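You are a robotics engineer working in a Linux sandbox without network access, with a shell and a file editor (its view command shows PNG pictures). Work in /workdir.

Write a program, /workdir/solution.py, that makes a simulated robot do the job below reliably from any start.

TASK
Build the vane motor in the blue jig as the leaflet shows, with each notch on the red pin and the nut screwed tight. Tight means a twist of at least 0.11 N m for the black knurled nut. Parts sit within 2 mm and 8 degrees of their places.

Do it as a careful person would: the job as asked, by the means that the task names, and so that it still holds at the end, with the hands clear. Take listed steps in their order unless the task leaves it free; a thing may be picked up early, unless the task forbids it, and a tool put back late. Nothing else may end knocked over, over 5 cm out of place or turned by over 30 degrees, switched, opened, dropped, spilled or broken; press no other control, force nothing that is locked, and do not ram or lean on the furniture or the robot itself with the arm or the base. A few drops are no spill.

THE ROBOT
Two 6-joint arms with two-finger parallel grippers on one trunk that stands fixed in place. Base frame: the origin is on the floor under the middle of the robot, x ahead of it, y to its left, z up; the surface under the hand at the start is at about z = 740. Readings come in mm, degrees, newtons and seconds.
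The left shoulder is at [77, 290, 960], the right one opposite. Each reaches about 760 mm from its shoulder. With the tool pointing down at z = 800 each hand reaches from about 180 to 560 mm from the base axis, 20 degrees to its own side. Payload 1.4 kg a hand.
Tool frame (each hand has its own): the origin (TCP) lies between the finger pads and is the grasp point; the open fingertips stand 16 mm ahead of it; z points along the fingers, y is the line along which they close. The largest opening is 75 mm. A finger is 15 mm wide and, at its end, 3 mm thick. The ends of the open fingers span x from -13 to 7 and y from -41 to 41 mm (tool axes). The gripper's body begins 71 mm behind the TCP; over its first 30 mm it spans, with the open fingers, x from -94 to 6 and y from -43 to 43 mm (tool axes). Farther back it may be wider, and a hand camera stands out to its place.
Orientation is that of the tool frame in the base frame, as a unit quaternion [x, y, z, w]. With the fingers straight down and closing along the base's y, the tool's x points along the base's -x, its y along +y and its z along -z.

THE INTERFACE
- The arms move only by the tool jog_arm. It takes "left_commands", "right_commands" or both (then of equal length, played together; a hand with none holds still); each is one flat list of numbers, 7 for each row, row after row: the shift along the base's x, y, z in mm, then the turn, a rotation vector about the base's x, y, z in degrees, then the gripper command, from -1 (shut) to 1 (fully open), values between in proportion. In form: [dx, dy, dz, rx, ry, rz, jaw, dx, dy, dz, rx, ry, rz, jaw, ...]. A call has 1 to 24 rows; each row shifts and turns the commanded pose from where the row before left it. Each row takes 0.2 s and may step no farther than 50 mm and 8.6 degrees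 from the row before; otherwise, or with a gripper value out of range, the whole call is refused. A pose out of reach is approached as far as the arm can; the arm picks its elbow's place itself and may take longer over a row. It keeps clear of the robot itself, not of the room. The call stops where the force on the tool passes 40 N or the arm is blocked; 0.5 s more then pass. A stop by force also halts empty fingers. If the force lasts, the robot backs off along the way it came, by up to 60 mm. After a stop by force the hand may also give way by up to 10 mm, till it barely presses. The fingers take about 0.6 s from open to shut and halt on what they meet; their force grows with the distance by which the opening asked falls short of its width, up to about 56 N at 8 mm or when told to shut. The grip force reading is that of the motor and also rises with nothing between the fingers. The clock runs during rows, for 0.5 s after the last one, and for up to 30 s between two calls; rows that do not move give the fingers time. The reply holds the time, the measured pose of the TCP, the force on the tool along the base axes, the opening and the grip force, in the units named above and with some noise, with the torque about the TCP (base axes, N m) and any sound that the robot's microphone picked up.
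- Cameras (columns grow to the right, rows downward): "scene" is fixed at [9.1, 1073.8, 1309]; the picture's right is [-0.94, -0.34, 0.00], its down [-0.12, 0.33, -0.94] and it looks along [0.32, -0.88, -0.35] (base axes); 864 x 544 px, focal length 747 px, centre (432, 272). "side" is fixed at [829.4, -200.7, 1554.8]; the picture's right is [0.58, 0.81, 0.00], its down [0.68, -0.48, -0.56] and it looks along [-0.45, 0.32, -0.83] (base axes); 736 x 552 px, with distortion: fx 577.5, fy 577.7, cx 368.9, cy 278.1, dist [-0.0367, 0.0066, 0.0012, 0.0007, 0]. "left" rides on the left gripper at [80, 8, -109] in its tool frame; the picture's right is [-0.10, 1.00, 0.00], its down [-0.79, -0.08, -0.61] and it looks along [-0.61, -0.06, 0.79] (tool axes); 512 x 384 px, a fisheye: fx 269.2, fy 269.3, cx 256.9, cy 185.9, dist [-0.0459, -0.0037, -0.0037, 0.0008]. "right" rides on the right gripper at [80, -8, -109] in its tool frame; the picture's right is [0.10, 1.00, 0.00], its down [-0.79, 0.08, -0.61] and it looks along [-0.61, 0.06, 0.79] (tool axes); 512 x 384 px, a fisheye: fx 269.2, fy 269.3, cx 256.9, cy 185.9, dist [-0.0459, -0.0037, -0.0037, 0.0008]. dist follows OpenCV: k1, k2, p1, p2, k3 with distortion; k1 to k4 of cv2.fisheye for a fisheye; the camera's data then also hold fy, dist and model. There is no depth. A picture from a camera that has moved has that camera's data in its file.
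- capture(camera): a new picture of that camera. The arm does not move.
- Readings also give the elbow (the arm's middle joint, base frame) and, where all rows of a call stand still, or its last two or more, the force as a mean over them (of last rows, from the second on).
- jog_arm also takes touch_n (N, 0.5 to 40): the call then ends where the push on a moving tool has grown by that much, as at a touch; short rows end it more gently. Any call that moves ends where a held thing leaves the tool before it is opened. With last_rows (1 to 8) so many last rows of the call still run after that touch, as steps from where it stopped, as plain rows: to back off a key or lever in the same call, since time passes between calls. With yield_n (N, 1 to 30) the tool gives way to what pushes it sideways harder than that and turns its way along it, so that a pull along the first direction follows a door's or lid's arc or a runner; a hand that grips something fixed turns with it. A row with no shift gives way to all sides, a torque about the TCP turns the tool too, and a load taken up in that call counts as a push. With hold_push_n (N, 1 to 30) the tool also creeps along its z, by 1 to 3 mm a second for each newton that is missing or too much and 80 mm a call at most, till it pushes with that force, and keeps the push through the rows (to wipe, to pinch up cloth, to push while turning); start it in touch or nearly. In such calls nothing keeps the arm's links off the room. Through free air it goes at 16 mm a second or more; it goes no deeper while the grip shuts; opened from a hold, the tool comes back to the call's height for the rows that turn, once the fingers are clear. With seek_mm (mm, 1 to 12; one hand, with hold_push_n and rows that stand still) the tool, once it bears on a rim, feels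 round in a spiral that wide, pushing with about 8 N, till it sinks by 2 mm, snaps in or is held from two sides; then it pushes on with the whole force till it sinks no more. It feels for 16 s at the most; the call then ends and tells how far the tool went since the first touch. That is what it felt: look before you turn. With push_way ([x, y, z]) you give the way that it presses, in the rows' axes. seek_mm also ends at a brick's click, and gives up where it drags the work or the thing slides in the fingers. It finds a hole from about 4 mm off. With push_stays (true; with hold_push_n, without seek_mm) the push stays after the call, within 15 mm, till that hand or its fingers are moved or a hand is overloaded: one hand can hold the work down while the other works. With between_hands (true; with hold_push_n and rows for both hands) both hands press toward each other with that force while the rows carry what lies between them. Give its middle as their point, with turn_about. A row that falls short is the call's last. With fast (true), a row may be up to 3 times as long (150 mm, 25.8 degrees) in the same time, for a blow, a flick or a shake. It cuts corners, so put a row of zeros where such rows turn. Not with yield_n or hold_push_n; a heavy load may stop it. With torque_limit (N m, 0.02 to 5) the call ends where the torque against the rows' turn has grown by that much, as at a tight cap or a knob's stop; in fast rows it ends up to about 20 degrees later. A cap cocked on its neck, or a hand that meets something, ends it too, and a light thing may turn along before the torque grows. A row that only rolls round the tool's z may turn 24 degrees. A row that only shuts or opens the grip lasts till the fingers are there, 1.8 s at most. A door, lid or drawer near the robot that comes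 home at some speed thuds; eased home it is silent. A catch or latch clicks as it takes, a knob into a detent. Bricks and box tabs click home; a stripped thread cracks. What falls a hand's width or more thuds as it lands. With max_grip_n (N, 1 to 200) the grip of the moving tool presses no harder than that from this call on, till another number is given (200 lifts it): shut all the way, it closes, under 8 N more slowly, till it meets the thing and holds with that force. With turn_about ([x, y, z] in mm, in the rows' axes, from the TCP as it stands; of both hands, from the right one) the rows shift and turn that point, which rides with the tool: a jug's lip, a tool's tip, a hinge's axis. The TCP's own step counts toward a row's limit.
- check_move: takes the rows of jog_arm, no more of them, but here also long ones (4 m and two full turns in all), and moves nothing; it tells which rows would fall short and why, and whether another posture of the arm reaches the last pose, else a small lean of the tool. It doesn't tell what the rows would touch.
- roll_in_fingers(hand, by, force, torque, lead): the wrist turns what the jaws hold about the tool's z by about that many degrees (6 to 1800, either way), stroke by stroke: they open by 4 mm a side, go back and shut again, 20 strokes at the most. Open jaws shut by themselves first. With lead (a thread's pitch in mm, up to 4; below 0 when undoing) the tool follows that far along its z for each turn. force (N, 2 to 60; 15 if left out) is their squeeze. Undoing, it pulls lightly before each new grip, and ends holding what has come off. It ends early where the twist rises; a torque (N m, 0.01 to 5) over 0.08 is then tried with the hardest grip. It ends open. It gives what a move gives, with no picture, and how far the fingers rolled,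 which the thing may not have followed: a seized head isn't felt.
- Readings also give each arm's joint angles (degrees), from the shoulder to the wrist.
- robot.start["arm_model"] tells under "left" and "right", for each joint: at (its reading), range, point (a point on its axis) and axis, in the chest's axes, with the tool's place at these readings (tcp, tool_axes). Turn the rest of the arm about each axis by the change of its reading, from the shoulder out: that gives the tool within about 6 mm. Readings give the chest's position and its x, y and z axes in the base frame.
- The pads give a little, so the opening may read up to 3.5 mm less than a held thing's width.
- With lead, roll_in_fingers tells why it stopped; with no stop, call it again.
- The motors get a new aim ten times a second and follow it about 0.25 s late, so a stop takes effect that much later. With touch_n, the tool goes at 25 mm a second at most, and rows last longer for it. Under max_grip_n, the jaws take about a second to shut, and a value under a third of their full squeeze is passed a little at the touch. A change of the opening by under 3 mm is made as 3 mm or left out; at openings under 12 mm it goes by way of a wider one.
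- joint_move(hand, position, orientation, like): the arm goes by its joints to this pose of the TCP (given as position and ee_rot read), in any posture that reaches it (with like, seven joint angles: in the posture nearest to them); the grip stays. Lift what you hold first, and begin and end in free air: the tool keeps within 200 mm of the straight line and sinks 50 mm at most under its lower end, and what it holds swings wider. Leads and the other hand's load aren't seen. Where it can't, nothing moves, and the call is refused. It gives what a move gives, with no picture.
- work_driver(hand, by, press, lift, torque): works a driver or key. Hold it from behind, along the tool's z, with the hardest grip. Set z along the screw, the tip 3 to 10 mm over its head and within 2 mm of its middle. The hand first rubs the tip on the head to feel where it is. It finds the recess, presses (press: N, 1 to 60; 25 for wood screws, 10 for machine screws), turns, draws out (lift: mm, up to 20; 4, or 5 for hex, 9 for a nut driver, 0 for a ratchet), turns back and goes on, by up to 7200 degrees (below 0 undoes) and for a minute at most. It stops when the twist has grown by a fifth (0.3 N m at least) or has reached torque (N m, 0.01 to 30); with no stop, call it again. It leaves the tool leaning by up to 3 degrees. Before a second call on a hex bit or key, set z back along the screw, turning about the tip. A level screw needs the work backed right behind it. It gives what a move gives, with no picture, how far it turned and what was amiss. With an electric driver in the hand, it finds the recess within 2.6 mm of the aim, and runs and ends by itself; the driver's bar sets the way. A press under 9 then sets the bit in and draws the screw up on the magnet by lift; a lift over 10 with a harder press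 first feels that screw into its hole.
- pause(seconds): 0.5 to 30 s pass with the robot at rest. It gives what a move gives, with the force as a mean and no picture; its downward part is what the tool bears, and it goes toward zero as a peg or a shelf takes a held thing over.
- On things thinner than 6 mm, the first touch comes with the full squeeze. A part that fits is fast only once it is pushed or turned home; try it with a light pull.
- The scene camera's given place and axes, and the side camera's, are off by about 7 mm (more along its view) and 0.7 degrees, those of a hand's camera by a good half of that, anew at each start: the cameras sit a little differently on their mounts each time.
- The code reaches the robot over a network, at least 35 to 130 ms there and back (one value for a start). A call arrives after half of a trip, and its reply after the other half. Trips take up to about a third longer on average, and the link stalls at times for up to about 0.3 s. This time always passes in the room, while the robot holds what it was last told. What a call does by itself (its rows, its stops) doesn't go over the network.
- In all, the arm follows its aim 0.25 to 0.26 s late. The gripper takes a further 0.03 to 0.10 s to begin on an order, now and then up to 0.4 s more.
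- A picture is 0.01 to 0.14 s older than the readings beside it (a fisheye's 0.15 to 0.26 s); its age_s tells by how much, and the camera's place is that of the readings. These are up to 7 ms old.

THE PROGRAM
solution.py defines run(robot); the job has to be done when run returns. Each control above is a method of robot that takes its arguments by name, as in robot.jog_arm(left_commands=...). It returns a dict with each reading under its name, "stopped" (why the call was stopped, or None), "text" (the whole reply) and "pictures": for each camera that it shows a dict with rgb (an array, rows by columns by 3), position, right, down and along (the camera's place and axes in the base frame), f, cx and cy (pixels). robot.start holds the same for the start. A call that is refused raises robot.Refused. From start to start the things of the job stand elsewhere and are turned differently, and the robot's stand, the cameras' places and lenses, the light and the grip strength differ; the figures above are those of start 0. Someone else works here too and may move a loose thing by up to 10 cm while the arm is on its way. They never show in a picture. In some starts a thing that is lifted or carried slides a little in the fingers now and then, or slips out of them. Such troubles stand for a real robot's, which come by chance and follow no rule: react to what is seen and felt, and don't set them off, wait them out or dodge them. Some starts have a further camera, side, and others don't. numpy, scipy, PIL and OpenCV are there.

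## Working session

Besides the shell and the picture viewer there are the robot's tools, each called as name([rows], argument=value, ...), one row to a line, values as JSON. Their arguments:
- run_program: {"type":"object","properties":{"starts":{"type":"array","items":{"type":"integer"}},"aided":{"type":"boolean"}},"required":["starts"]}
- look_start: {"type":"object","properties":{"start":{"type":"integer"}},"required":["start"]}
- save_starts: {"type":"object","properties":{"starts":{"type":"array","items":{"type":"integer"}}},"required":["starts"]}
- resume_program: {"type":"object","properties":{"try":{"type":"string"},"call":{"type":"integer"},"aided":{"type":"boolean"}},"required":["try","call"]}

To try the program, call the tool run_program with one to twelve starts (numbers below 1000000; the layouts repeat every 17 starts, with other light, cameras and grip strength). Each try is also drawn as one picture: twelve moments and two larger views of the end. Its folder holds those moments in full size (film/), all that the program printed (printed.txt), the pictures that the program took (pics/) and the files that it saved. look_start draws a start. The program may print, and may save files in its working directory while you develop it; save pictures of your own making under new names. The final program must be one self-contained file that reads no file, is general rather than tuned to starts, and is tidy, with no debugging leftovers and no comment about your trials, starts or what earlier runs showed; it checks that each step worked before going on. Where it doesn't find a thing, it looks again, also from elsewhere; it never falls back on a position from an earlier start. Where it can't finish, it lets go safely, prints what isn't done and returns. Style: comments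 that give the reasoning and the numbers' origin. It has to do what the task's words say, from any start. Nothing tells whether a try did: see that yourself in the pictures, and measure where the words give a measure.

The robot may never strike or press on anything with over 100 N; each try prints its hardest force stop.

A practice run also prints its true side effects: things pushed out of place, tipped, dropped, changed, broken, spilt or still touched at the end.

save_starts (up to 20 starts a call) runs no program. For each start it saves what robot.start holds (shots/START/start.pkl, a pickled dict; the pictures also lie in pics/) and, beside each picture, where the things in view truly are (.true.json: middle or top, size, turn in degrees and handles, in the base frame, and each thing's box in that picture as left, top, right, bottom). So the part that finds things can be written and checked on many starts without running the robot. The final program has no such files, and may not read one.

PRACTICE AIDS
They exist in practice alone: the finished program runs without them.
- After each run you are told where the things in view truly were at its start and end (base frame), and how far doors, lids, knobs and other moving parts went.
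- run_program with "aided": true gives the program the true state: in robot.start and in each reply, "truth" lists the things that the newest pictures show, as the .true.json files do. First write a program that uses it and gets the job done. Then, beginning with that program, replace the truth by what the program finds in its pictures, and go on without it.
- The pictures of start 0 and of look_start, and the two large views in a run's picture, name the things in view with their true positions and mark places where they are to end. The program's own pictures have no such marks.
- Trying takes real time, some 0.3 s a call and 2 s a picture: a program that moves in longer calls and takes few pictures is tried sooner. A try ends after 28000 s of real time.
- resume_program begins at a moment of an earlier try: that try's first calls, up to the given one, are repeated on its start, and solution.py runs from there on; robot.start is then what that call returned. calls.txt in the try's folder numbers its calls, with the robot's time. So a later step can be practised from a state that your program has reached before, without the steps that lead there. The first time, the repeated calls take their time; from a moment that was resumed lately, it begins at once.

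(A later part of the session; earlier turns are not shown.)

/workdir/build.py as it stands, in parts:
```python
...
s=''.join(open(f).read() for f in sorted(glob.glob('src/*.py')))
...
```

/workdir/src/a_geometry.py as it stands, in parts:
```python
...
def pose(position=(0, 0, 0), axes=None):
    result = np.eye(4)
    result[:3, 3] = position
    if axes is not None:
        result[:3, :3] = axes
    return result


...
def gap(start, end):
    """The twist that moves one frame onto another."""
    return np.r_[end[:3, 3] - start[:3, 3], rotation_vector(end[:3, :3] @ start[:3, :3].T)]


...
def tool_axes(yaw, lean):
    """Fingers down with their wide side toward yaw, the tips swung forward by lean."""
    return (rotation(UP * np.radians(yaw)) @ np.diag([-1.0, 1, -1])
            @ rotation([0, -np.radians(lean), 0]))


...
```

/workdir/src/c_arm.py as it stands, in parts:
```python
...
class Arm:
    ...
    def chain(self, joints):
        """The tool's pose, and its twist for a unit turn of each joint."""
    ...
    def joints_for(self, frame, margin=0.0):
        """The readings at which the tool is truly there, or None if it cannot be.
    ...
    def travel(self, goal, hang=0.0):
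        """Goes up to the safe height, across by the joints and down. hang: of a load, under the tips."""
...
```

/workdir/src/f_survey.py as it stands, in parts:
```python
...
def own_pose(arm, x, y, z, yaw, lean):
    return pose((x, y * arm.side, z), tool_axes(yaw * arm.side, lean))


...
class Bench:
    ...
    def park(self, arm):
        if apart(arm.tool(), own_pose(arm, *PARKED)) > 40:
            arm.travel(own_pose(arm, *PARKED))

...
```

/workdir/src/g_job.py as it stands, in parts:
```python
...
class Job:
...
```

```bash
cd /workdir && cat build.py dev/wrap.py dev/off.py dev/x2.py dev/t14.py dev/kin.py; cat lay.py; python3 lay.py | head -120
```

```text
"""build.py [final | RUN CALL] [extra=file]: joins src/*.py into solution.py"""
import sys,glob,base64,zlib,re
args=[a for a in sys.argv[1:] if '=' not in a]; extra=[a.split('=')[1] for a in sys.argv[1:] if a.startswith('extra=')]
s=''.join(open(f).read() for f in sorted(glob.glob('src/*.py')))
if args==['final']:
    s=''.join(l for l in s.splitlines(True) if not l.rstrip().endswith('# DEBUG')).replace(' if not RESUME else resumed(robot)','')
    s=re.sub(r'\n{4,}','\n\n\n',s)
else:
    s=s.replace('print(','_say(').replace("_say('Not done","_tell('Not done")
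    s+='\nRESUME=%r\n'%((int(args[1]),base64.b64encode(zlib.compress(open(f'runs/{args[0]}/ck_{args[1]}.pkl','rb').read()))) if args else None,)
    s+="_F=[]\ndef _say(*a,**k):\n    if not _F: _F.append(open('trace.txt','w'))\n    print(*a,file=_F[0],flush=True,**k)\ndef _tell(*a): _say(*a); print(*a)\n"
    s+=''.join(open(f).read().replace('print(','_say(') for f in extra)+open('dev/wrap.py').read()
open('solution.py','w').write(s); compile(s,'solution.py','exec')


# ======== practice wrapper ========
import pickle as _pk, traceback as _tb, time as _time, io as _io
np.set_printoptions(suppress=True,linewidth=200)
class _Log:
    def __init__(s,robot): s.r=robot; s.start=robot.start; s.Refused=robot.Refused; s.log=[]; s.notes=[]; s.base=0; s.start0=robot.start
    def __getattr__(s,name):
        f=getattr(s.r,name)
        def g(**k):
            r=f(**k); s.log.append((name,k,r)); return r
        return g
def _named(): return {k:v for k,v in globals().items() if isinstance(v,Shape) or (isinstance(v,type) and v.__module__==Shape.__module__)}
class _P(_pk.Pickler):
    def persistent_id(s,o):
        if o is LOG: return 'LOG'
        if isinstance(o,(Shape,type)): return next((k for k,v in _named().items() if v is o),None)
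    def reducer_override(s,o):
        import copyreg
        if type(o) in _named().values() and not isinstance(o,Shape): return (copyreg._reconstructor,(type(o),object,None),o.__dict__)
        return NotImplemented
class _U(_pk.Unpickler):
    def persistent_load(s,k): return globals()[k]
def checkpoint(job):
    with open('ck_%d.pkl'%(LOG.base+len(LOG.log)),'wb') as f: _P(f).dump((job,LOG.start0))
def resumed(robot):
    import base64,zlib
    job,LOG.start0=_U(_io.BytesIO(zlib.decompress(base64.b64decode(RESUME[1])))).load(); LOG.base=RESUME[0]
    return job
_run=run
def run(robot):
    global LOG
    LOG=_Log(robot); t=_time.process_time()
    LOG.start0={k:({c:{a:b for a,b in p.items() if a!='rgb'} for c,p in v.items()} if k=='pictures' else v) for k,v in robot.start.items()}
    try: _run(LOG)
    except Exception: _tb.print_exc()
    print('calls',len(LOG.log),'cpu %.0f'%(_time.process_time()-t))
    _pk.dump((LOG.start0,LOG.log,LOG.notes),open('log.pkl','wb'))
import pickle,time,sys,glob,re
for f in sorted(glob.glob('/workdir/src/*.py')): exec(compile(open(f).read(),f,'exec'))
np.set_printoptions(precision=2,suppress=True,linewidth=200)
def load(run):
    st,log,notes=pickle.load(open(f'/workdir/runs/{run}/log.pkl','rb'))
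    class R: start=st
    arms=[Arm(R,h) for h in('left','right')]; pics=[]
    for i,(name,k,r) in enumerate(log):
        if name=='capture':
            A=arms[k['camera']=='right']; p=Picture(A,r['pictures'][A.hand]); p.call=i+1; pics.append(p)
        elif 'left_position' in r:
            for A in arms: A.take(r)
    return st,log,notes,arms,pics
def draw(p,items,centre=None,half=90,scale=4,gamma=.7):
    if centre is None: x0,y0,x1,y1=0,0,512,280
    else:
        u=p.project(np.array(centre,float)[None])[0]; x0=int(np.clip(u[0]-half,0,512-2*half)); y0=int(np.clip(u[1]-half,0,384-2*half)); x1,y1=x0+2*half,y0+2*half
    im=cv2.resize(((p.rgb[y0:y1,x0:x1]/255)**gamma*255).astype(np.uint8),None,fx=scale,fy=scale,interpolation=cv2.INTER_CUBIC)
    for k,(sh,fr,*bl) in enumerate(items):
        P=usable_edges(sh,fr,p,bl[0] if bl else ())[0]
        for u in p.project(carry(fr,P))[::2]: cv2.circle(im,tuple(int(v) for v in np.round((u-[x0,y0]+.5)*scale-.5)),1,[(255,0,255),(0,255,0),(255,255,0)][k%3],-1)
    return im
def save(ims,cols,name='/workdir/pics/f.png'):
    ims=list(ims)
    while len(ims)%cols: ims.append(ims[0]*0)
    cv2.imwrite(name,np.vstack([np.hstack(ims[i:i+cols]) for i in range(0,len(ims),cols)])[...,::-1])
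import io
def ck(run,n):
    class U(pickle.Unpickler):
        def persistent_load(s,k): return globals().get(k)
    return U(open(f'/workdir/runs/{run}/ck_{n}.pkl','rb')).load()[0]
def pictures_of(run,job,first=0,last=10**6):
    st,log,notes=pickle.load(open(f'/workdir/runs/{run}/log.pkl','rb')); pics={}
    for i,(name,k,r) in enumerate(log):
        if name=='capture':
            if first<=i+1<=last: A=job.arms[k['camera']=='right']; pics[i+1]=Picture(A,r['pictures'][A.hand]); pics[i+1].truth=r.get('truth')
        elif 'left_position' in r and i<last:
            for A in job.arms: A.take(r)
    return log,notes,pics
def scatter(x,y,title,xr,yr,c=None,size=(400,330)):
    im=np.full((size[1],size[0],3),255,np.uint8); P=lambda a,b:(int((a-xr[0])/(xr[1]-xr[0])*size[0]),int((yr[1]-b)/(yr[1]-yr[0])*size[1]))
    for v in np.arange(np.ceil(xr[0]),xr[1]): cv2.line(im,P(v,yr[0]),P(v,yr[1]),(220,)*3 if v else (120,)*3)
    for v in np.arange(np.ceil(yr[0]*2)/2,yr[1],.5): cv2.line(im,P(xr[0],v),P(xr[1],v),(220,)*3 if v else (120,)*3)
    for i,(a,b) in enumerate(zip(x,y)):
        t=0.5 if c is None else float(np.clip(c[i],0,1)); cv2.circle(im,P(a,b),2,(int(255*t),int(160*(1-abs(2*t-1))),int(255*(1-t))),-1)
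    cv2.putText(im,title,(4,14),0,.5,(0,0,0),1); cv2.rectangle(im,(0,0),(size[0]-1,size[1]-1),(0,0,0)); return im

def run(robot):
    job=resumed(robot); B=job.bench; jig=B.calibration.jig
    for a in job.arms: a.bias*=0
    way=job.plan(VANE,None); h=Hand(B,way); A=h.arm
    h.see_held=lambda p:None
    grip=A.grip
    def grip2(o):
        grip(o); h.sight(3); h.at=inverse(A.tool())@h.thing.frame
    A.grip=grip2; h.take(); A.grip=grip; h.held=h.at; h.held[1,3]=0
    print('held',report(gap(inverse(way.grip.hold),h.held)))
    h.place=inverse(h.jig)@way.seat.frame; slot=inverse(B.built[2].frame)@h.place
    def see(tag=''):
        p=A.look(); S=B.stack(h.jig); h.jig=Fit(JIG,h.jig,[p],spread(3,.7),blockers=S,reach=6).frame; S=B.stack(h.jig)
        f=Fit(ROTOR,h.jig@h.place@inverse(slot),[p],spread([1,1,.3],[.2,.2,4]),blockers=[S[3],Thing(VANE,p.tool@h.held)])
        h.place=inverse(h.jig)@f.frame@slot
        print('   ',tag,'miss',report(h.miss()),'rotor',round(f.support,2),round(yaw_of(f.frame),1))
    A.travel(h.target(40),14); see()
    rng=np.random.default_rng(0); pt=h.held[:3,3]
    for trial in range(12):
        tilt=(0,8)[trial%2]; n0=len(LOG.log)
        print('trial',trial,'tilt',tilt)
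        A.line(pose((*rng.normal(size=2)*2,0))@h.target(33),30)
        def goal(rise,off,tilt):
            F=h.jig@raised(h.place,rise); u=F[:3,1]
            col=A.slopes_at(pt)[:3,1]; lead=-col/col[2]*(rise-23.3); lead[2]=0
            return moved(F,np.r_[-u*off-lead,np.cross(UP,u)*np.radians(tilt)])@inverse(h.held),u
        off=1.6*(tilt>0)
        A.line(goal(26.5,off,tilt)[0],30)
        for k in range(3):
            see('hover'); g,u=goal(h.miss()[2],off,tilt)
            e=gap(A.tool()@pose(pt),g@pose(pt))
            if np.hypot(*e[:2])<0.5 and 24<h.miss()[2]<30: break
            A.settle(goal(np.clip(h.miss()[2],26,28),off,tilt)[0],pt,(0.4,2,2.0),4)
        col=A.slopes_at(pt)[2,1]; d=np.zeros(6); d[1]=(h.miss()[2]-23.3+4)/-col+TRAIL[1]
        base=A.joints+A.bias; A.send([base+d/2,base+d,base+d,base+d]); see('dip')
        if tilt and h.miss()[2]>21:
            for f in (2,4):
                A.send([A.joints+A.pushing(u*f-UP*3,pt)]*4); see('drag %d'%f)
                if h.miss()[2]<21: break
        print('  calls',len(LOG.log)-n0,'IN' if h.miss()[2]<21 else 'out',A.reply['left_ft_force'])
        A.relax(); A.line(raised(A.tool(),8),30)
exec(open('dev/off.py').read())
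import json
JG=[(500,100),(500,104),(500,-50),(466,3),(350,98),(400,100),(492,46),(455,106),(447,95),(352,95),(500,0),(441,-4),(549,152),(457,142),(489,137),(449,110),(403,155)]
def truth(s):
    T={}
    for f in glob.glob(f'/workdir/shots/{s}/pics/*.true.json'):
        d=json.load(open(f)); d=d if isinstance(d,list) else d.get('things',d)
        for t in d: T[(t['name'],tuple(t.get('centre',t.get('middle',[0,0,0]))))]=t
    out=[]
    for (n,c),t in T.items():
        sh={'ball bearing':BEARING,'black knurled nut':NUT,'bronze end plate':LOWER_PLATE if t.get('tilt',0)>90 else UPPER_PLATE,'dark motor cylinder':CYLINDER,'slotted rotor':ROTOR,'fibre vane':VANE,'nylon parts holder':HOLDER}.get(n)
        if sh: out.append(Thing(sh,upright(c[0],c[1],744 if sh is VANE else 740,t['yaw']+(wrapped(-90-t['yaw'],180)*0-90 if sh is HOLDER else 180))))
    return out
if __name__=='__main__':
  for s in map(int,sys.argv[1:]):
    class R: start=pickle.load(open(f'shots/{s}/start.pkl','rb'))
    arms=[Arm(R,h) for h in('left','right')]; T=truth(s); jig=Thing(JIG,upright(*JG[s],740,90)); t0=time.time()
    wall=max(carry(t.frame,t.shape.points)[:,0].max() for t in T+[jig])+15
    W=np.array([[wall+.73*h,y,740+h] for h in range(0,260,10) for y in range(-300,300,15)])
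    out=[]; done=[jig]
    fmt=lambda w:'%s%d/%d %.1f'%(w.grip.arm.hand[0],w.grip.lean,np.round(yaw_of(w.seat.frame@w.grip.hold@np.diag([-1,1,-1,1.]))),w.cost) if w.grip else '-'
    obs=lambda th:np.concatenate([carry(t.frame,t.shape.seen_from(np.array([300,0,3000.]))[0]) for t in T+done if t is not th]+[W])
    for sh,z,en in ((BEARING,20,4),(LOWER_PLATE,24,43),(ROTOR,8,26),(CYLINDER,34,50),(VANE,0,0),(UPPER_PLATE,58,26),(BEARING,64,20),(NUT,72,12)):
        if sh is VANE:
            slots=[Seat(jig.frame@upright(0,0,34,90*k)@upright(14.7,0,0),23.5,23.5,16.5) for k in range(4)]
            for th in sorted([t for t in T if t.shape is VANE],key=lambda t:t.frame[0,3]):
                ob=obs(th); out.append('|'+','.join(fmt(best_way(arms,th,x,ob)) for x in slots))
            continue
        seat=Seat(jig.frame@upright(0,0,z),en,en,1.5*(sh is BEARING))
        w,th=min(((best_way(arms,th,seat,obs(th)),th) for th in T if th.shape is sh),key=lambda x:x[0].cost)
        if w.cost>2.5: out.append(sh.name[:3]+':'+fmt(w))
        T.remove(th); th.frame=seat.frame; done.append(th)
    print(s,' '.join(out),'%.0fs'%(time.time()-t0),flush=True)
import numpy as np
from scipy.spatial.transform import Rotation as Rot
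USED=[0,1,3,4,5,6]
def rot(v): return Rot.from_rotvec(v).as_matrix()
def rotvec(R): return Rot.from_matrix(R).as_rotvec()
class Kin:
    def __init__(s,start,hand):
        m=start['arm_model'][hand]
        c=np.array([0,0,960.])
        s.at=np.radians(np.array(m['at'])[USED]); s.range=np.radians(np.array(m['range'])[USED])
        s.pt=np.array(m['point'])[USED]+c; ax=np.array(m['axis'])[USED]; s.ax=ax/np.linalg.norm(ax,axis=1)[:,None]
        s.tcp=np.array(m['tcp'])+c; s.R=Rot.from_matrix(np.array(m['tool_axes']).T).as_matrix()
    def chain(s,q):
        R=np.eye(3);t=np.zeros(3);P=[];A=[]
        for i in range(6):
            P.append(R@s.pt[i]+t);A.append(R@s.ax[i])
            Ri=rot(s.ax[i]*(q[i]-s.at[i])); t=R@(s.pt[i]-Ri@s.pt[i])+t; R=R@Ri
        return R@s.tcp+t,R@s.R,np.array(P),np.array(A)
    def fk(s,q): return s.chain(q)[:2]
    def jac(s,q):
        p,R,P,A=s.chain(q); return np.vstack([np.cross(A,p-P).T,A.T])
    def ik(s,p,R,q):
        q=np.array(q,float);W=np.array([1,1,1,200,200,200.])
        for it in range(60):
            pp,RR,P,A=s.chain(q); e=np.r_[p-pp,rotvec(R@RR.T)]*W
            if np.linalg.norm(e)<1e-3: break
            J=np.vstack([np.cross(A,pp-P).T,A.T])*W[:,None]
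            d=np.linalg.solve(J.T@J+np.eye(6)*min(100,np.linalg.norm(e)*5),J.T@e)
            q=np.clip(q+d*min(1,0.3/np.abs(d).max()),s.range[:,0],s.range[:,1])
        return q,np.linalg.norm(e)
def down(yaw): return rot([0,0,np.radians(yaw)])@np.diag([-1.,1,-1])
import json,glob,pickle
for s in range(17):
    th={}
    for f in glob.glob(f'shots/{s}/pics/*.true.json'):
        for t in json.load(open(f))['things']:
            th[(t['name'],tuple(t['centre']))]=t
    st=pickle.load(open(f'shots/{s}/start.pkl','rb'))
    print('== start',s,[c for c in ('scene','side','left','right') if c in st['pictures']], st['left_position'],st['right_position'],st['chest position'], st['pictures']['scene']['position'])
    for k in sorted(th):
        t=th[k]
        if any(w in t['name'] for w in ('bearing','plate','cylinder','rotor','vane','nut','holder','jig','leaf')):
            print('   ',t['name'],t['centre'],t['size'],t['yaw'],t['tilt'],{k:v for k,v in t.items() if k not in('name','centre','size','yaw','tilt','box','foot_top_z')})
== start 0 ['scene', 'side', 'left', 'right'] [304.8, 138.8, 984.5] [286.7, -169.4, 1008.7] [-0.1, -0.1, 960.1] [   9.1 1073.8 1309. ]
    ball bearing [331.0, -7.0, 744.0] [28.0, 28.0, 8.0] 112.0 0 {}
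    ball bearing [503.0, -141.0, 744.0] [28.0, 28.0, 8.0] -51.0 0 {}
    black knurled nut [581.0, -177.0, 748.0] [27.0, 27.0, 16.0] 7.0 0 {}
    bronze end plate [451.0, 224.0, 745.0] [58.0, 58.0, 10.0] -91.0 180 {}
    bronze end plate [552.0, 177.0, 745.0] [58.0, 58.0, 10.0] -141.0 0 {}
    dark motor cylinder [399.0, 74.0, 752.0] [58.0, 58.0, 24.0] 69.0 0 {}
    fibre vane [443.0, -35.0, 755.0] [10.0, 4.0, 23.0] -102.0 0 {}
    fibre vane [477.0, -42.0, 755.0] [10.0, 4.0, 23.0] -102.0 0 {}
    fibre vane [510.0, -49.0, 755.0] [10.0, 4.0, 23.0] -102.0 0 {}
    fibre vane [543.0, -56.0, 755.0] [10.0, 4.0, 23.0] -102.0 0 {}
    nylon parts holder [522.0, -52.0, 756.0] [48.0, 192.0, 33.0] 78.0 0 {}
    slotted rotor [322.0, 137.0, 778.0] [40.0, 40.0, 76.0] -178.0 0 {}
== start 1 ['scene', 'side', 'left', 'right'] [259.4, 465.9, 982.5] [251.3, -102.4, 1006.2] [-0.3, 0.1, 960.0] [ 168.7 -641.9 1195.1]
    ball bearing [322.0, -99.0, 744.0] [28.0, 28.0, 8.0] -117.0 0 {}
    ball bearing [454.0, -171.0, 744.0] [28.0, 28.0, 8.0] 55.0 0 {}
    black knurled nut [495.0, 192.0, 748.0] [27.0, 27.0, 16.0] 79.0 0 {}
    bronze end plate [358.0, 225.0, 745.0] [58.0, 58.0, 10.0] -86.0 180 {}
    bronze end plate [586.0, 159.0, 745.0] [58.0, 58.0, 10.0] -17.0 0 {}
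    dark motor cylinder [395.0, 93.0, 752.0] [58.0, 58.0, 24.0] -53.0 0 {}
    fibre vane [423.0, -27.0, 755.0] [10.0, 4.0, 23.0] -91.0 0 {}
    fibre vane [457.0, -28.0, 755.0] [10.0, 4.0, 23.0] -91.0 0 {}
    fibre vane [491.0, -29.0, 755.0] [10.0, 4.0, 23.0] -91.0 0 {}
    fibre vane [525.0, -29.0, 755.0] [10.0, 4.0, 23.0] -91.0 0 {}
    nylon parts holder [503.0, -29.0, 756.0] [48.0, 192.0, 33.0] 89.0 0 {}
    slotted rotor [578.0, -128.0, 778.0] [40.0, 40.0, 76.0] 1.0 0 {}
    wooden bar holder [603.0, 572.0, 768.0] [210.0, 100.0, 16.0] -90.0 0 {}
== start 2 ['scene', 'side', 'left', 'right'] [266.5, 64.2, 984.8] [317.3, -233.2, 1030.7] [-0.1, -0.0, 959.9] [ 180.9  600.2 1234.9]
    ball bearing [370.0, -82.0, 744.0] [28.0, 28.0, 8.0] -81.0 0 {}
    ball bearing [606.0, -93.0, 744.0] [28.0, 28.0, 8.0] 19.0 0 {}
    black knurled nut [487.0, -297.0, 748.0] [27.0, 27.0, 16.0] 28.0 0 {}
    bronze end plate [458.0, 66.0, 745.0] [58.0, 58.0, 10.0] -85.0 180 {}
    bronze end plate [595.0, 93.0, 745.0] [58.0, 58.0, 10.0] -5.0 0 {}
    dark motor cylinder [571.0, 9.0, 752.0] [58.0, 58.0, 24.0] 49.0 0 {}
    fibre vane [399.0, -168.0, 755.0] [10.0, 4.0, 23.0] -109.0 0 {}
    fibre vane [431.0, -179.0, 755.0] [10.0, 4.0, 23.0] -109.0 0 {}
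    fibre vane [463.0, -190.0, 755.0] [10.0, 4.0, 23.0] -109.0 0 {}
    fibre vane [495.0, -202.0, 755.0] [10.0, 4.0, 23.0] -109.0 0 {}
    nylon parts holder [475.0, -194.0, 756.0] [48.0, 192.0, 33.0] 71.0 0 {}
    slotted rotor [380.0, 1.0, 778.0] [40.0, 40.0, 76.0] 178.0 0 {}
== start 3 ['scene', 'side', 'left', 'right'] [290.8, 415.8, 1005.0] [277.0, -186.4, 1022.7] [0.0, -0.1, 960.0] [ 116.6 -722.  1177.5]
    ball bearing [430.0, -280.0, 744.0] [28.0, 28.0, 8.0] 125.0 0 {}
    ball bearing [545.0, 40.0, 744.0] [28.0, 28.0, 8.0] -153.0 0 {}
    black knurled nut [272.0, -35.0, 748.0] [27.0, 27.0, 16.0] 94.0 0 {}
    bronze end plate [443.0, 110.0, 745.0] [58.0, 58.0, 10.0] -68.0 180 {}
    bronze end plate [527.0, 127.0, 745.0] [58.0, 58.0, 10.0] -89.0 0 {}
    dark motor cylinder [376.0, -5.0, 752.0] [58.0, 58.0, 24.0] -25.0 0 {}
    fibre vane [352.0, -174.0, 755.0] [10.0, 4.0, 23.0] -88.0 0 {}
    fibre vane [386.0, -173.0, 755.0] [10.0, 4.0, 23.0] -88.0 0 {}
    fibre vane [420.0, -172.0, 755.0] [10.0, 4.0, 23.0] -88.0 0 {}
    fibre vane [454.0, -170.0, 755.0] [10.0, 4.0, 23.0] -88.0 0 {}
    nylon parts holder [432.0, -171.0, 756.0] [48.0, 192.0, 33.0] 92.0 0 {}
    slotted rotor [296.0, -176.0, 778.0] [40.0, 40.0, 76.0] -91.0 0 {}
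    wooden bar holder [553.0, 472.0, 768.0] [210.0, 100.0, 16.0] -90.0 0 {}
== start 4 ['scene', 'side', 'left', 'right'] [264.6, 87.0, 1025.0] [300.5, -143.7, 984.0] [0.1, 0.1, 960.0] [  75.3 -670.  1117. ]
    ball bearing [319.0, -101.0, 744.0] [28.0, 28.0, 8.0] 79.0 0 {}
    ball bearing [433.0, 141.0, 744.0] [28.0, 28.0, 8.0] -159.0 0 {}
    black knurled nut [256.0, -117.0, 748.0] [27.0, 27.0, 16.0] -57.0 0 {}
    bronze end plate [339.0, 217.0, 745.0] [58.0, 58.0, 10.0] -75.0 180 {}
    bronze end plate [438.0, 221.0, 745.0] [58.0, 58.0, 10.0] -95.0 0 {}
    dark motor cylinder [193.0, 15.0, 752.0] [58.0, 58.0, 24.0] -112.0 0 {}
    fibre vane [267.0, -20.0, 755.0] [10.0, 4.0, 23.0] -97.0 0 {}
    fibre vane [301.0, -24.0, 755.0] [10.0, 4.0, 23.0] -97.0 0 {}
    fibre vane [335.0, -28.0, 755.0] [10.0, 4.0, 23.0] -97.0 0 {}
    fibre vane [369.0, -33.0, 755.0] [10.0, 4.0, 23.0] -97.0 0 {}
    leaflet [597.0, 3.0, 873.0] [420.0, 193.0, 265.0] -91.0 0 {}
    nylon parts holder [347.0, -30.0, 756.0] [48.0, 192.0, 33.0] 83.0 0 {}
    slotted rotor [246.0, 108.0, 778.0] [40.0, 40.0, 76.0] -23.0 0 {}
== start 5 ['scene', 'side', 'left', 'right'] [306.6, 128.5, 984.8] [308.7, -128.2, 984.3] [-0.0, -0.1, 960.1] [ 118.4  706.9 1248. ]
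    ball bearing [279.0, -53.0, 744.0] [28.0, 28.0, 8.0] 36.0 0 {}
    ball bearing [287.0, -116.0, 744.0] [28.0, 28.0, 8.0] -13.0 0 {}
    black knurled nut [421.0, -213.0, 748.0] [27.0, 27.0, 16.0] -34.0 0 {}
    bronze end plate [238.0, 113.0, 745.0] [58.0, 58.0, 10.0] -105.0 180 {}
    bronze end plate [324.0, 98.0, 745.0] [58.0, 58.0, 10.0] 91.0 0 {}
    dark motor cylinder [466.0, 198.0, 752.0] [58.0, 58.0, 24.0] 36.0 0 {}
    fibre vane [356.0, -36.0, 755.0] [10.0, 4.0, 23.0] -76.0 0 {}
    fibre vane [389.0, -28.0, 755.0] [10.0, 4.0, 23.0] -76.0 0 {}
    fibre vane [421.0, -20.0, 755.0] [10.0, 4.0, 23.0] -76.0 0 {}
    fibre vane [454.0, -11.0, 755.0] [10.0, 4.0, 23.0] -76.0 0 {}
    leaflet [651.0, -18.0, 873.0] [420.0, 193.0, 265.0] -89.0 0 {}
    nylon parts holder [433.0, -17.0, 756.0] [48.0, 192.0, 33.0] 104.0 0 {}
    slotted rotor [460.0, -118.0, 778.0] [40.0, 40.0, 76.0] -125.0 0 {}
== start 6 ['scene', 'side', 'left', 'right'] [302.0, 142.2, 984.6] [250.3, -106.2, 1028.5] [0.1, -0.1, 959.9] [ 277.3  689.1 1242.7]
    ball bearing [396.0, -180.0, 744.0] [28.0, 28.0, 8.0] -59.0 0 {}
    ball bearing [591.0, 11.0, 744.0] [28.0, 28.0, 8.0] -156.0 0 {}
    black knurled nut [422.0, 96.0, 748.0] [27.0, 27.0, 16.0] 16.0 0 {}
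    bronze end plate [478.0, 164.0, 745.0] [58.0, 58.0, 10.0] -105.0 180 {}
    bronze end plate [591.0, 98.0, 745.0] [58.0, 58.0, 10.0] 57.0 0 {}
    dark motor cylinder [308.0, 115.0, 752.0] [58.0, 58.0, 24.0] 87.0 0 {}
    fibre vane [357.0, -62.0, 755.0] [10.0, 4.0, 23.0] -96.0 0 {}
    fibre vane [390.0, -65.0, 755.0] [10.0, 4.0, 23.0] -96.0 0 {}
    fibre vane [424.0, -69.0, 755.0] [10.0, 4.0, 23.0] -96.0 0 {}
    fibre vane [458.0, -73.0, 755.0] [10.0, 4.0, 23.0] -96.0 0 {}
    nylon parts holder [436.0, -71.0, 756.0] [48.0, 192.0, 33.0] 84.0 0 {}
    slotted rotor [486.0, -214.0, 778.0] [40.0, 40.0, 76.0] -144.0 0 {}
== start 7 ['scene', 'side', 'left', 'right'] [245.2, 118.6, 1033.0] [306.7, -125.0, 984.3] [-0.1, 0.0, 960.2] [ 109.6  725.7 1093.7]
    ball bearing [372.0, 25.0, 744.0] [28.0, 28.0, 8.0] -138.0 0 {}
    ball bearing [544.0, 148.0, 744.0] [28.0, 28.0, 8.0] -94.0 0 {}
    black knurled nut [387.0, -198.0, 748.0] [27.0, 27.0, 16.0] 153.0 0 {}
    bronze end plate [439.0, 205.0, 745.0] [58.0, 58.0, 10.0] -78.0 180 {}
    bronze end plate [540.0, 62.0, 745.0] [58.0, 58.0, 10.0] 125.0 0 {}
    dark motor cylinder [273.0, 35.0, 752.0] [58.0, 58.0, 24.0] -19.0 0 {}
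    fibre vane [377.0, -53.0, 755.0] [10.0, 4.0, 23.0] -102.0 0 {}
    fibre vane [411.0, -60.0, 755.0] [10.0, 4.0, 23.0] -102.0 0 {}
    fibre vane [444.0, -67.0, 755.0] [10.0, 4.0, 23.0] -102.0 0 {}
    fibre vane [477.0, -74.0, 755.0] [10.0, 4.0, 23.0] -102.0 0 {}
    leaflet [700.0, 37.0, 873.0] [420.0, 193.0, 265.0] -90.0 0 {}
    nylon parts holder [456.0, -70.0, 756.0] [48.0, 192.0, 33.0] 78.0 0 {}
    slotted rotor [362.0, 47.0, 778.0] [40.0, 40.0, 76.0] 122.0 0 {}
== start 8 ['scene', 'side', 'left', 'right'] [299.4, 146.8, 984.4] [296.0, -152.5, 983.8] [-0.1, -0.1, 959.9] [ 221.4  738.4 1247.7]
    ball bearing [411.0, 204.0, 744.0] [28.0, 28.0, 8.0] -179.0 0 {}
    ball bearing [529.0, -197.0, 744.0] [28.0, 28.0, 8.0] 69.0 0 {}
    black knurled nut [307.0, -111.0, 748.0] [27.0, 27.0, 16.0] 176.0 0 {}
    bronze end plate [341.0, 217.0, 745.0] [58.0, 58.0, 10.0] -70.0 180 {}
    bronze end plate [493.0, 234.0, 745.0] [58.0, 58.0, 10.0] 22.0 0 {}
    dark motor cylinder [537.0, 84.0, 752.0] [58.0, 58.0, 24.0] 71.0 0 {}
    fibre vane [403.0, -13.0, 755.0] [10.0, 4.0, 23.0] -106.0 0 {}
    fibre vane [436.0, -23.0, 755.0] [10.0, 4.0, 23.0] -106.0 0 {}
    fibre vane [469.0, -32.0, 755.0] [10.0, 4.0, 23.0] -106.0 0 {}
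    fibre vane [502.0, -41.0, 755.0] [10.0, 4.0, 23.0] -106.0 0 {}Exception ignored on flushing sys.stdout:
BrokenPipeError: [Errno 32] Broken pipe
```

View /workdir/start0/pics/000_side.png

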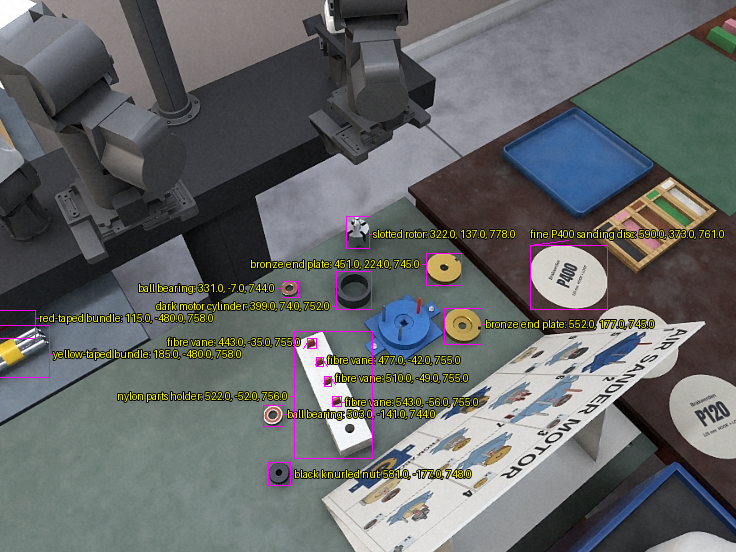

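```bash
cd /workdir && cat > dev/x4.py <<'EOF'
def run(robot):
    job=Job(robot); B=job.bench
    B.park(job.arms[1]); A=job.arms[0]; A.travel(own_pose(A,330,200,900,0,0))
    first=True
    for z in (760,860):
      for y in (-50,30,110,200,290):
        for yaw in range(-135,136,45):
            for lean in (0,16,30):
                xs=[];path=[]
                for x in range(330,140,-10):
                    q=A.joints_for(pose((x,y,z),tool_axes(yaw,lean)),1)
                    if q is None:
                        if xs: break
                        continue
                    xs.append(x);path.append(q)
                if not xs: continue
                path=[A.aim+(path[0]-A.aim)*k/6 for k in range(1,6)]+path
                rows=[];last=A.chain(A.aim)[0]
                for q in path:
                    f=A.chain(q)[0]; s=gap(last,f); last=f; rows+=[*s[:3],*np.degrees(s[3:]),1.0]
                r=robot.check_move(left_commands=np.array(rows).tolist())
                if first: print({k:v for k,v in r.items()}); first=False
                print(z,y,yaw,lean,xs[0],xs[-1],r['text'][:300].replace('\n',' | '))
                LOG.notes.append((z,y,yaw,lean,xs,path,r['text']))
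EOF
python3 build.py extra=dev/x4.py
```

```text
(no output)
```

run_program(starts=[5], aided=true)

```text
start 5: the program ran to its end; ended at 24 s after 157 calls; force stops 0; side effects: none; picture: runs/014_start5/film.png
truly, at the start (base frame, mm): ball bearing middle [287.0, -116.0, 744.0], turned -13.0 degrees; bronze end plate middle [238.0, 113.0, 745.0], turned -105.0 degrees; ball bearing middle [279.0, -53.0, 744.0], turned 36.0 degrees; bronze end plate middle [324.0, 98.0, 745.0], turned 91.0 degrees; dark motor cylinder middle [466.0, 198.0, 752.0], turned 36.0 degrees; slotted rotor middle [460.0, -118.0, 778.0], turned -125.0 degrees; fibre vane middle [454.0, -11.0, 755.0], turned -76.0 degrees; fibre vane middle [421.0, -20.0, 755.0], turned -76.0 degrees; fibre vane middle [389.0, -28.0, 755.0], turned -76.0 degrees; fibre vane middle [356.0, -36.0, 755.0], turned -76.0 degrees; black knurled nut middle [421.0, -213.0, 748.0], turned -34.0 degrees; nylon parts holder middle [433.0, -17.0, 756.0], turned 104.0 degrees; fine P400 sanding disc middle [490.0, 373.0, 761.0], turned 115.0 degrees; leaflet middle [651.0, -18.0, 873.0], turned -89.0 degrees
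truly, at the end (base frame, mm): ball bearing middle [287.0, -116.0, 744.0], turned -13.0 degrees; bronze end plate middle [238.0, 113.0, 745.0], turned -105.0 degrees; ball bearing middle [279.0, -53.0, 744.0], turned 36.0 degrees; bronze end plate middle [324.0, 98.0, 745.0], turned 91.0 degrees; dark motor cylinder middle [466.0, 198.0, 752.0], turned 36.0 degrees; slotted rotor middle [460.0, -118.0, 778.0], turned -125.0 degrees; fibre vane middle [454.0, -11.0, 755.0], turned -76.0 degrees; fibre vane middle [421.0, -20.0, 755.0], turned -76.0 degrees; fibre vane middle [389.0, -28.0, 755.0], turned -76.0 degrees; fibre vane middle [356.0, -36.0, 755.0], turned -76.0 degrees; black knurled nut middle [421.0, -213.0, 748.0], turned -34.0 degrees; fine P400 sanding disc middle [490.0, 373.0, 761.0], turned 115.0 degrees; nylon parts holder middle [433.0, -17.0, 756.0], turned 104.0 degrees; yellow-taped bundle middle [85.0, -480.0, 758.0], turned -179.0 degrees; red-taped bundle middle [15.0, -480.0, 758.0], turned -180.0 degrees; medium P240 sanding disc middle [635.0, 369.0, 761.0], turned 95.0 degrees
calls 157 cpu 8
```

```bash
cd /workdir; head -c 1500 runs/014_start5/trace.txt; echo; cut -c1-170 runs/014_start5/trace.txt | grep -v "reach.*all\|All" | sed -n 2,60p
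```

```text
{'stopped': None, 'text': "left hand would fall short: row 12, 13, 14, 15, 16, 17, 18, 19, 20, 21, 22, 23, 24 (row 12: the arm would meet the robot's body; short by 4.0 mm and 0.0 degrees; no clear posture reaches the last pose from here)", 'left hand would fall short': "row 12, 13, 14, 15, 16, 17, 18, 19, 20, 21, 22, 23, 24 (row 12: the arm would meet the robot's body; short by 4.0 mm and 0.0 degrees; no clear posture reaches the last pose from here)", 'truth': [{'name': 'ball bearing', 'centre': [287.0, -116.0, 744.0], 'size': [28.0, 28.0, 8.0], 'yaw': -13.0, 'tilt': 0, 'foot_top_z': [740.0, 748.0]}, {'name': 'bronze end plate', 'centre': [238.0, 113.0, 745.0], 'size': [58.0, 58.0, 10.0], 'yaw': -105.0, 'tilt': 180, 'foot_top_z': [740.0, 750.0]}, {'name': 'ball bearing', 'centre': [279.0, -53.0, 744.0], 'size': [28.0, 28.0, 8.0], 'yaw': 36.0, 'tilt': 0, 'foot_top_z': [740.0, 748.0]}, {'name': 'bronze end plate', 'centre': [324.0, 98.0, 745.0], 'size': [58.0, 58.0, 10.0], 'yaw': 91.0, 'tilt': 0, 'foot_top_z': [740.0, 750.0]}, {'name': 'dark motor cylinder', 'centre': [466.0, 198.0, 752.0], 'size': [58.0, 58.0, 24.0], 'yaw': 36.0, 'tilt': 0, 'foot_top_z': [740.0, 764.0]}, {'name': 'slotted rotor', 'centre': [460.0, -118.0, 778.0], 'size': [40.0, 40.0, 76.0], 'yaw': -125.0, 'tilt': 0, 'foot_top_z': [740.0, 816.0]}, {'name': 'fibre vane', 'centre': [454.0, -11.0, 755.0], 'size': [10.0, 4.0, 23.0], 'yaw': -76.0, 'tilt': 0, 'foot_top_z': [744.0, 767.0]}, {'name': 'fibre vane', 'c
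760 -50 -135 0 330 150 left hand would fall short: row 12, 13, 14, 15, 16, 17, 18, 19, 20, 21, 22, 23, 24 (row 12: the arm would meet the robot's body; short by 4.0 mm an
760 -50 -135 16 330 150 left hand would fall short: row 14, 15, 16, 17, 18, 19, 20, 21, 22, 23, 24 (row 14: the arm would meet the robot's body; short by 10.0 mm and 0.0 
760 -50 -135 30 330 150 left hand would fall short: row 15, 16, 17, 18, 19, 20, 21, 22, 23, 24 (row 15: the arm would meet the robot's body; short by 6.0 mm and 0.0 degre
760 -50 -90 0 330 150 left hand would fall short: row 17, 18, 19, 20, 21, 22, 23, 24 (row 17: the arm would meet the robot's body; short by 8.0 mm and 0.0 degrees; no cle
760 -50 -90 16 330 150 left hand would fall short: row 17, 18, 19, 20, 21, 22, 23, 24 (row 17: the arm would meet the robot's body; short by 8.0 mm and 0.0 degrees; no cl
760 -50 -90 30 330 150 left hand would fall short: row 17, 18, 19, 20, 21, 22, 23, 24 (row 17: the arm would meet the robot's body; short by 8.0 mm and 0.0 degrees; no cl
760 -50 -45 0 330 150 left hand would fall short: row 18, 19, 20, 21, 22, 23, 24 (row 18: the arm would meet the robot's body; short by 4.0 mm and 0.0 degrees; no clear p
760 -50 -45 16 330 150 left hand would fall short: row 14, 15, 16, 17, 18, 19, 20, 21, 22, 23, 24 (row 14: the arm would meet the robot's body; short by 8.0 mm and 0.0 de
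760 -50 -45 30 330 150 left hand would fall short: row 13, 14, 15, 16, 17, 18, 19, 20, 21, 22, 23, 24 (row 13: the arm would meet the robot's body; short by 10.0 mm and 0
760 -50 0 0 330 150 left hand would fall short: row 23, 24 (row 23: the arm would meet the robot's body; short by 11.0 mm and 0.0 degrees; no clear posture reaches the la
760 -50 0 16 330 150 left hand would fall short: row 10, 11, 12, 13, 14, 15, 16, 17, 18, 19, 20, 21, 22, 23, 24 (row 10: the arm would meet the robot's body; short by 6.0
760 -50 0 30 330 150 left hand would fall short: row 8, 9, 10, 11, 12, 13, 14, 15, 16, 17, 18, 19, 20, 21, 22, 23, 24 (row 8: the arm would meet the robot's body; short b
760 -50 45 0 330 150 left hand would fall short: row 19, 20, 21, 22, 23, 24 (row 19: the arm would meet the robot's body; short by 11.0 mm and 0.0 degrees; no clear postu
760 -50 45 16 330 190 left hand would fall short: row 13, 14, 15, 16, 17, 18, 19, 20 (row 13: the arm would meet the robot's body; short by 12.0 mm and 0.0 degrees; no cl
760 -50 45 30 330 240 left hand would fall short: row 11, 12, 13, 14, 15 (row 11: the arm would meet the robot's body; short by 4.0 mm and 0.0 degrees; no clear posture r
760 30 -135 0 330 150 left hand would fall short: row 12, 13, 14, 15, 16, 17, 18, 19, 20, 21, 22, 23, 24 (row 12: the arm would meet the robot's body; short by 4.0 mm and
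760 30 -135 16 330 150 left hand would fall short: row 14, 15, 16, 17, 18, 19, 20, 21, 22, 23, 24 (row 14: the arm would meet the robot's body; short by 10.0 mm and 0.0 d
760 30 -135 30 330 150 left hand would fall short: row 15, 16, 17, 18, 19, 20, 21, 22, 23, 24 (row 15: the arm would meet the robot's body; short by 6.0 mm and 0.0 degree
760 30 -90 0 330 150 left hand would fall short: row 17, 18, 19, 20, 21, 22, 23, 24 (row 17: the arm would meet the robot's body; short by 8.0 mm and 0.0 degrees; no clea
760 30 -90 16 330 150 left hand would fall short: row 17, 18, 19, 20, 21, 22, 23, 24 (row 17: the arm would meet the robot's body; short by 8.0 mm and 0.0 degrees; no cle
760 30 -90 30 330 150 left hand would fall short: row 17, 18, 19, 20, 21, 22, 23, 24 (row 17: the arm would meet the robot's body; short by 8.0 mm and 0.0 degrees; no cle
760 30 -45 0 330 150 left hand would fall short: row 18, 19, 20, 21, 22, 23, 24 (row 18: the arm would meet the robot's body; short by 4.0 mm and 0.0 degrees; no clear po
760 30 -45 16 330 150 left hand would fall short: row 14, 15, 16, 17, 18, 19, 20, 21, 22, 23, 24 (row 14: the arm would meet the robot's body; short by 7.0 mm and 0.0 deg
760 30 -45 30 330 150 left hand would fall short: row 13, 14, 15, 16, 17, 18, 19, 20, 21, 22, 23, 24 (row 13: the arm would meet the robot's body; short by 10.0 mm and 0.
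760 30 0 0 330 150 left hand would fall short: row 23, 24 (row 23: the arm would meet the robot's body; short by 10.0 mm and 0.0 degrees; no clear posture reaches the las
760 30 0 16 330 150 left hand would fall short: row 10, 11, 12, 13, 14, 15, 16, 17, 18, 19, 20, 21, 22, 23, 24 (row 10: the arm would meet the robot's body; short by 6.0 
760 30 0 30 330 150 left hand would fall short: row 8, 9, 10, 11, 12, 13, 14, 15, 16, 17, 18, 19, 20, 21, 22, 23, 24 (row 8: the arm would meet the robot's body; short by
760 30 45 0 330 150 left hand would fall short: row 19, 20, 21, 22, 23, 24 (row 19: the arm would meet the robot's body; short by 10.0 mm and 0.0 degrees; no clear postur
760 30 45 16 330 160 left hand would fall short: row 13, 14, 15, 16, 17, 18, 19, 20, 21, 22, 23 (row 13: the arm would meet the robot's body; short by 10.0 mm and 0.0 deg
760 30 45 30 330 210 left hand would fall short: row 11, 12, 13, 14, 15, 16, 17, 18 (row 11: the arm would meet the robot's body; short by 4.0 mm and 0.0 degrees; no clea
760 110 -135 0 330 150 left hand would fall short: row 12, 13, 14, 15, 16, 17, 18, 19, 20, 21, 22, 23, 24 (row 12: the arm would meet the robot's body; short by 4.0 mm an
760 110 -135 16 330 150 left hand would fall short: row 14, 15, 16, 17, 18, 19, 20, 21, 22, 23, 24 (row 14: the arm would meet the robot's body; short by 10.0 mm and 0.0 
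760 110 -135 30 330 150 left hand would fall short: row 15, 16, 17, 18, 19, 20, 21, 22, 23, 24 (row 15: the arm would meet the robot's body; short by 6.0 mm and 0.0 degre
760 110 -90 0 330 150 left hand would fall short: row 17, 18, 19, 20, 21, 22, 23, 24 (row 17: the arm would meet the robot's body; short by 8.0 mm and 0.0 degrees; no cle
760 110 -90 16 330 150 left hand would fall short: row 17, 18, 19, 20, 21, 22, 23, 24 (row 17: the arm would meet the robot's body; short by 8.0 mm and 0.0 degrees; no cl
760 110 -90 30 330 150 left hand would fall short: row 17, 18, 19, 20, 21, 22, 23, 24 (row 17: the arm would meet the robot's body; short by 8.0 mm and 0.0 degrees; no cl
760 110 -45 0 330 150 left hand would fall short: row 18, 19, 20, 21, 22, 23, 24 (row 18: the arm would meet the robot's body; short by 4.0 mm and 0.0 degrees; no clear p
760 110 -45 16 330 150 left hand would fall short: row 14, 15, 16, 17, 18, 19, 20, 21, 22, 23, 24 (row 14: the arm would meet the robot's body; short by 7.0 mm and 0.0 de
760 110 -45 30 330 150 left hand would fall short: row 13, 14, 15, 16, 17, 18, 19, 20, 21, 22, 23, 24 (row 13: the arm would meet the robot's body; short by 10.0 mm and 0
760 110 0 0 330 150 left hand would fall short: row 23, 24 (row 23: the arm would meet the robot's body; short by 10.0 mm and 0.0 degrees; no clear posture reaches the la
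760 110 0 16 330 150 left hand would fall short: row 10, 11, 12, 13, 14, 15, 16, 17, 18, 19, 20, 21, 22, 23, 24 (row 10: the arm would meet the robot's body; short by 6.0
760 110 0 30 330 150 left hand would fall short: row 8, 9, 10, 11, 12, 13, 14, 15, 16, 17, 18, 19, 20, 21, 22, 23, 24 (row 8: the arm would meet the robot's body; short b
760 110 45 0 330 150 left hand would fall short: row 19, 20, 21, 22, 23, 24 (row 19: the arm would meet the robot's body; short by 10.0 mm and 0.0 degrees; no clear postu
760 110 45 16 330 150 left hand would fall short: row 13, 14, 15, 16, 17, 18, 19, 20, 21, 22, 23, 24 (row 13: the arm would meet the robot's body; short by 10.0 mm and 0.
760 110 45 30 330 180 left hand would fall short: row 11, 12, 13, 14, 15, 16, 17, 18, 19, 20, 21 (row 11: the arm would meet the robot's body; short by 4.0 mm and 0.0 deg
760 200 -135 0 330 150 left hand would fall short: row 12, 13, 14, 15, 16, 17, 18, 19, 20, 21, 22, 23, 24 (row 12: the arm would meet the robot's body; short by 4.0 mm an
760 200 -135 16 330 150 left hand would fall short: row 14, 15, 16, 17, 18, 19, 20, 21, 22, 23, 24 (row 14: the arm would meet the robot's body; short by 10.0 mm and 0.0 
760 200 -135 30 200 150 left hand would fall short: row 6, 7, 8, 9, 10, 11 (row 6: the arm would meet the robot's body; short by 34.0 mm and 24.0 degrees; no clear postur
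760 200 -90 0 330 150 left hand would fall short: row 17, 18, 19, 20, 21, 22, 23, 24 (row 17: the arm would meet the robot's body; short by 8.0 mm and 0.0 degrees; no cle
760 200 -90 16 330 150 left hand would fall short: row 17, 18, 19, 20, 21, 22, 23, 24 (row 17: the arm would meet the robot's body; short by 8.0 mm and 0.0 degrees; no cl
760 200 -90 30 330 170 left hand would fall short: row 17, 18, 19, 20, 21, 22 (row 17: the arm would meet the robot's body; short by 8.0 mm and 0.0 degrees; no clear post
760 200 -45 0 330 150 left hand would fall short: row 18, 19, 20, 21, 22, 23, 24 (row 18: the arm would meet the robot's body; short by 4.0 mm and 0.0 degrees; no clear p
760 200 -45 16 330 150 left hand would fall short: row 14, 15, 16, 17, 18, 19, 20, 21, 22, 23, 24 (row 14: the arm would meet the robot's body; short by 7.0 mm and 0.0 de
760 200 -45 30 330 220 left hand would fall short: row 13, 14, 15, 16, 17 (row 13: the arm would meet the robot's body; short by 10.0 mm and 0.0 degrees; no clear posture
760 200 0 0 330 150 left hand would fall short: row 21, 22, 23, 24 (row 21: the arm would meet the robot's body; short by 10.0 mm and 0.0 degrees; no clear posture reache
760 200 0 16 330 150 left hand would fall short: row 10, 11, 12, 13, 14, 15, 16, 17, 18, 19, 20, 21, 22, 23, 24 (row 10: the arm would meet the robot's body; short by 6.0
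760 200 0 30 330 190 left hand would fall short: row 8, 9, 10, 11, 12, 13, 14, 15, 16, 17, 18, 19, 20 (row 8: the arm would meet the robot's body; short by 5.0 mm and 0.0
760 200 45 0 330 150 left hand would fall short: row 19, 20, 21, 22, 23, 24 (row 19: the arm would meet the robot's body; short by 10.0 mm and 0.0 degrees; no clear postu
760 200 45 16 330 150 left hand would fall short: row 13, 14, 15, 16, 17, 18, 19, 20, 21, 22, 23, 24 (row 13: the arm would meet the robot's body; short by 10.0 mm and 0.
```

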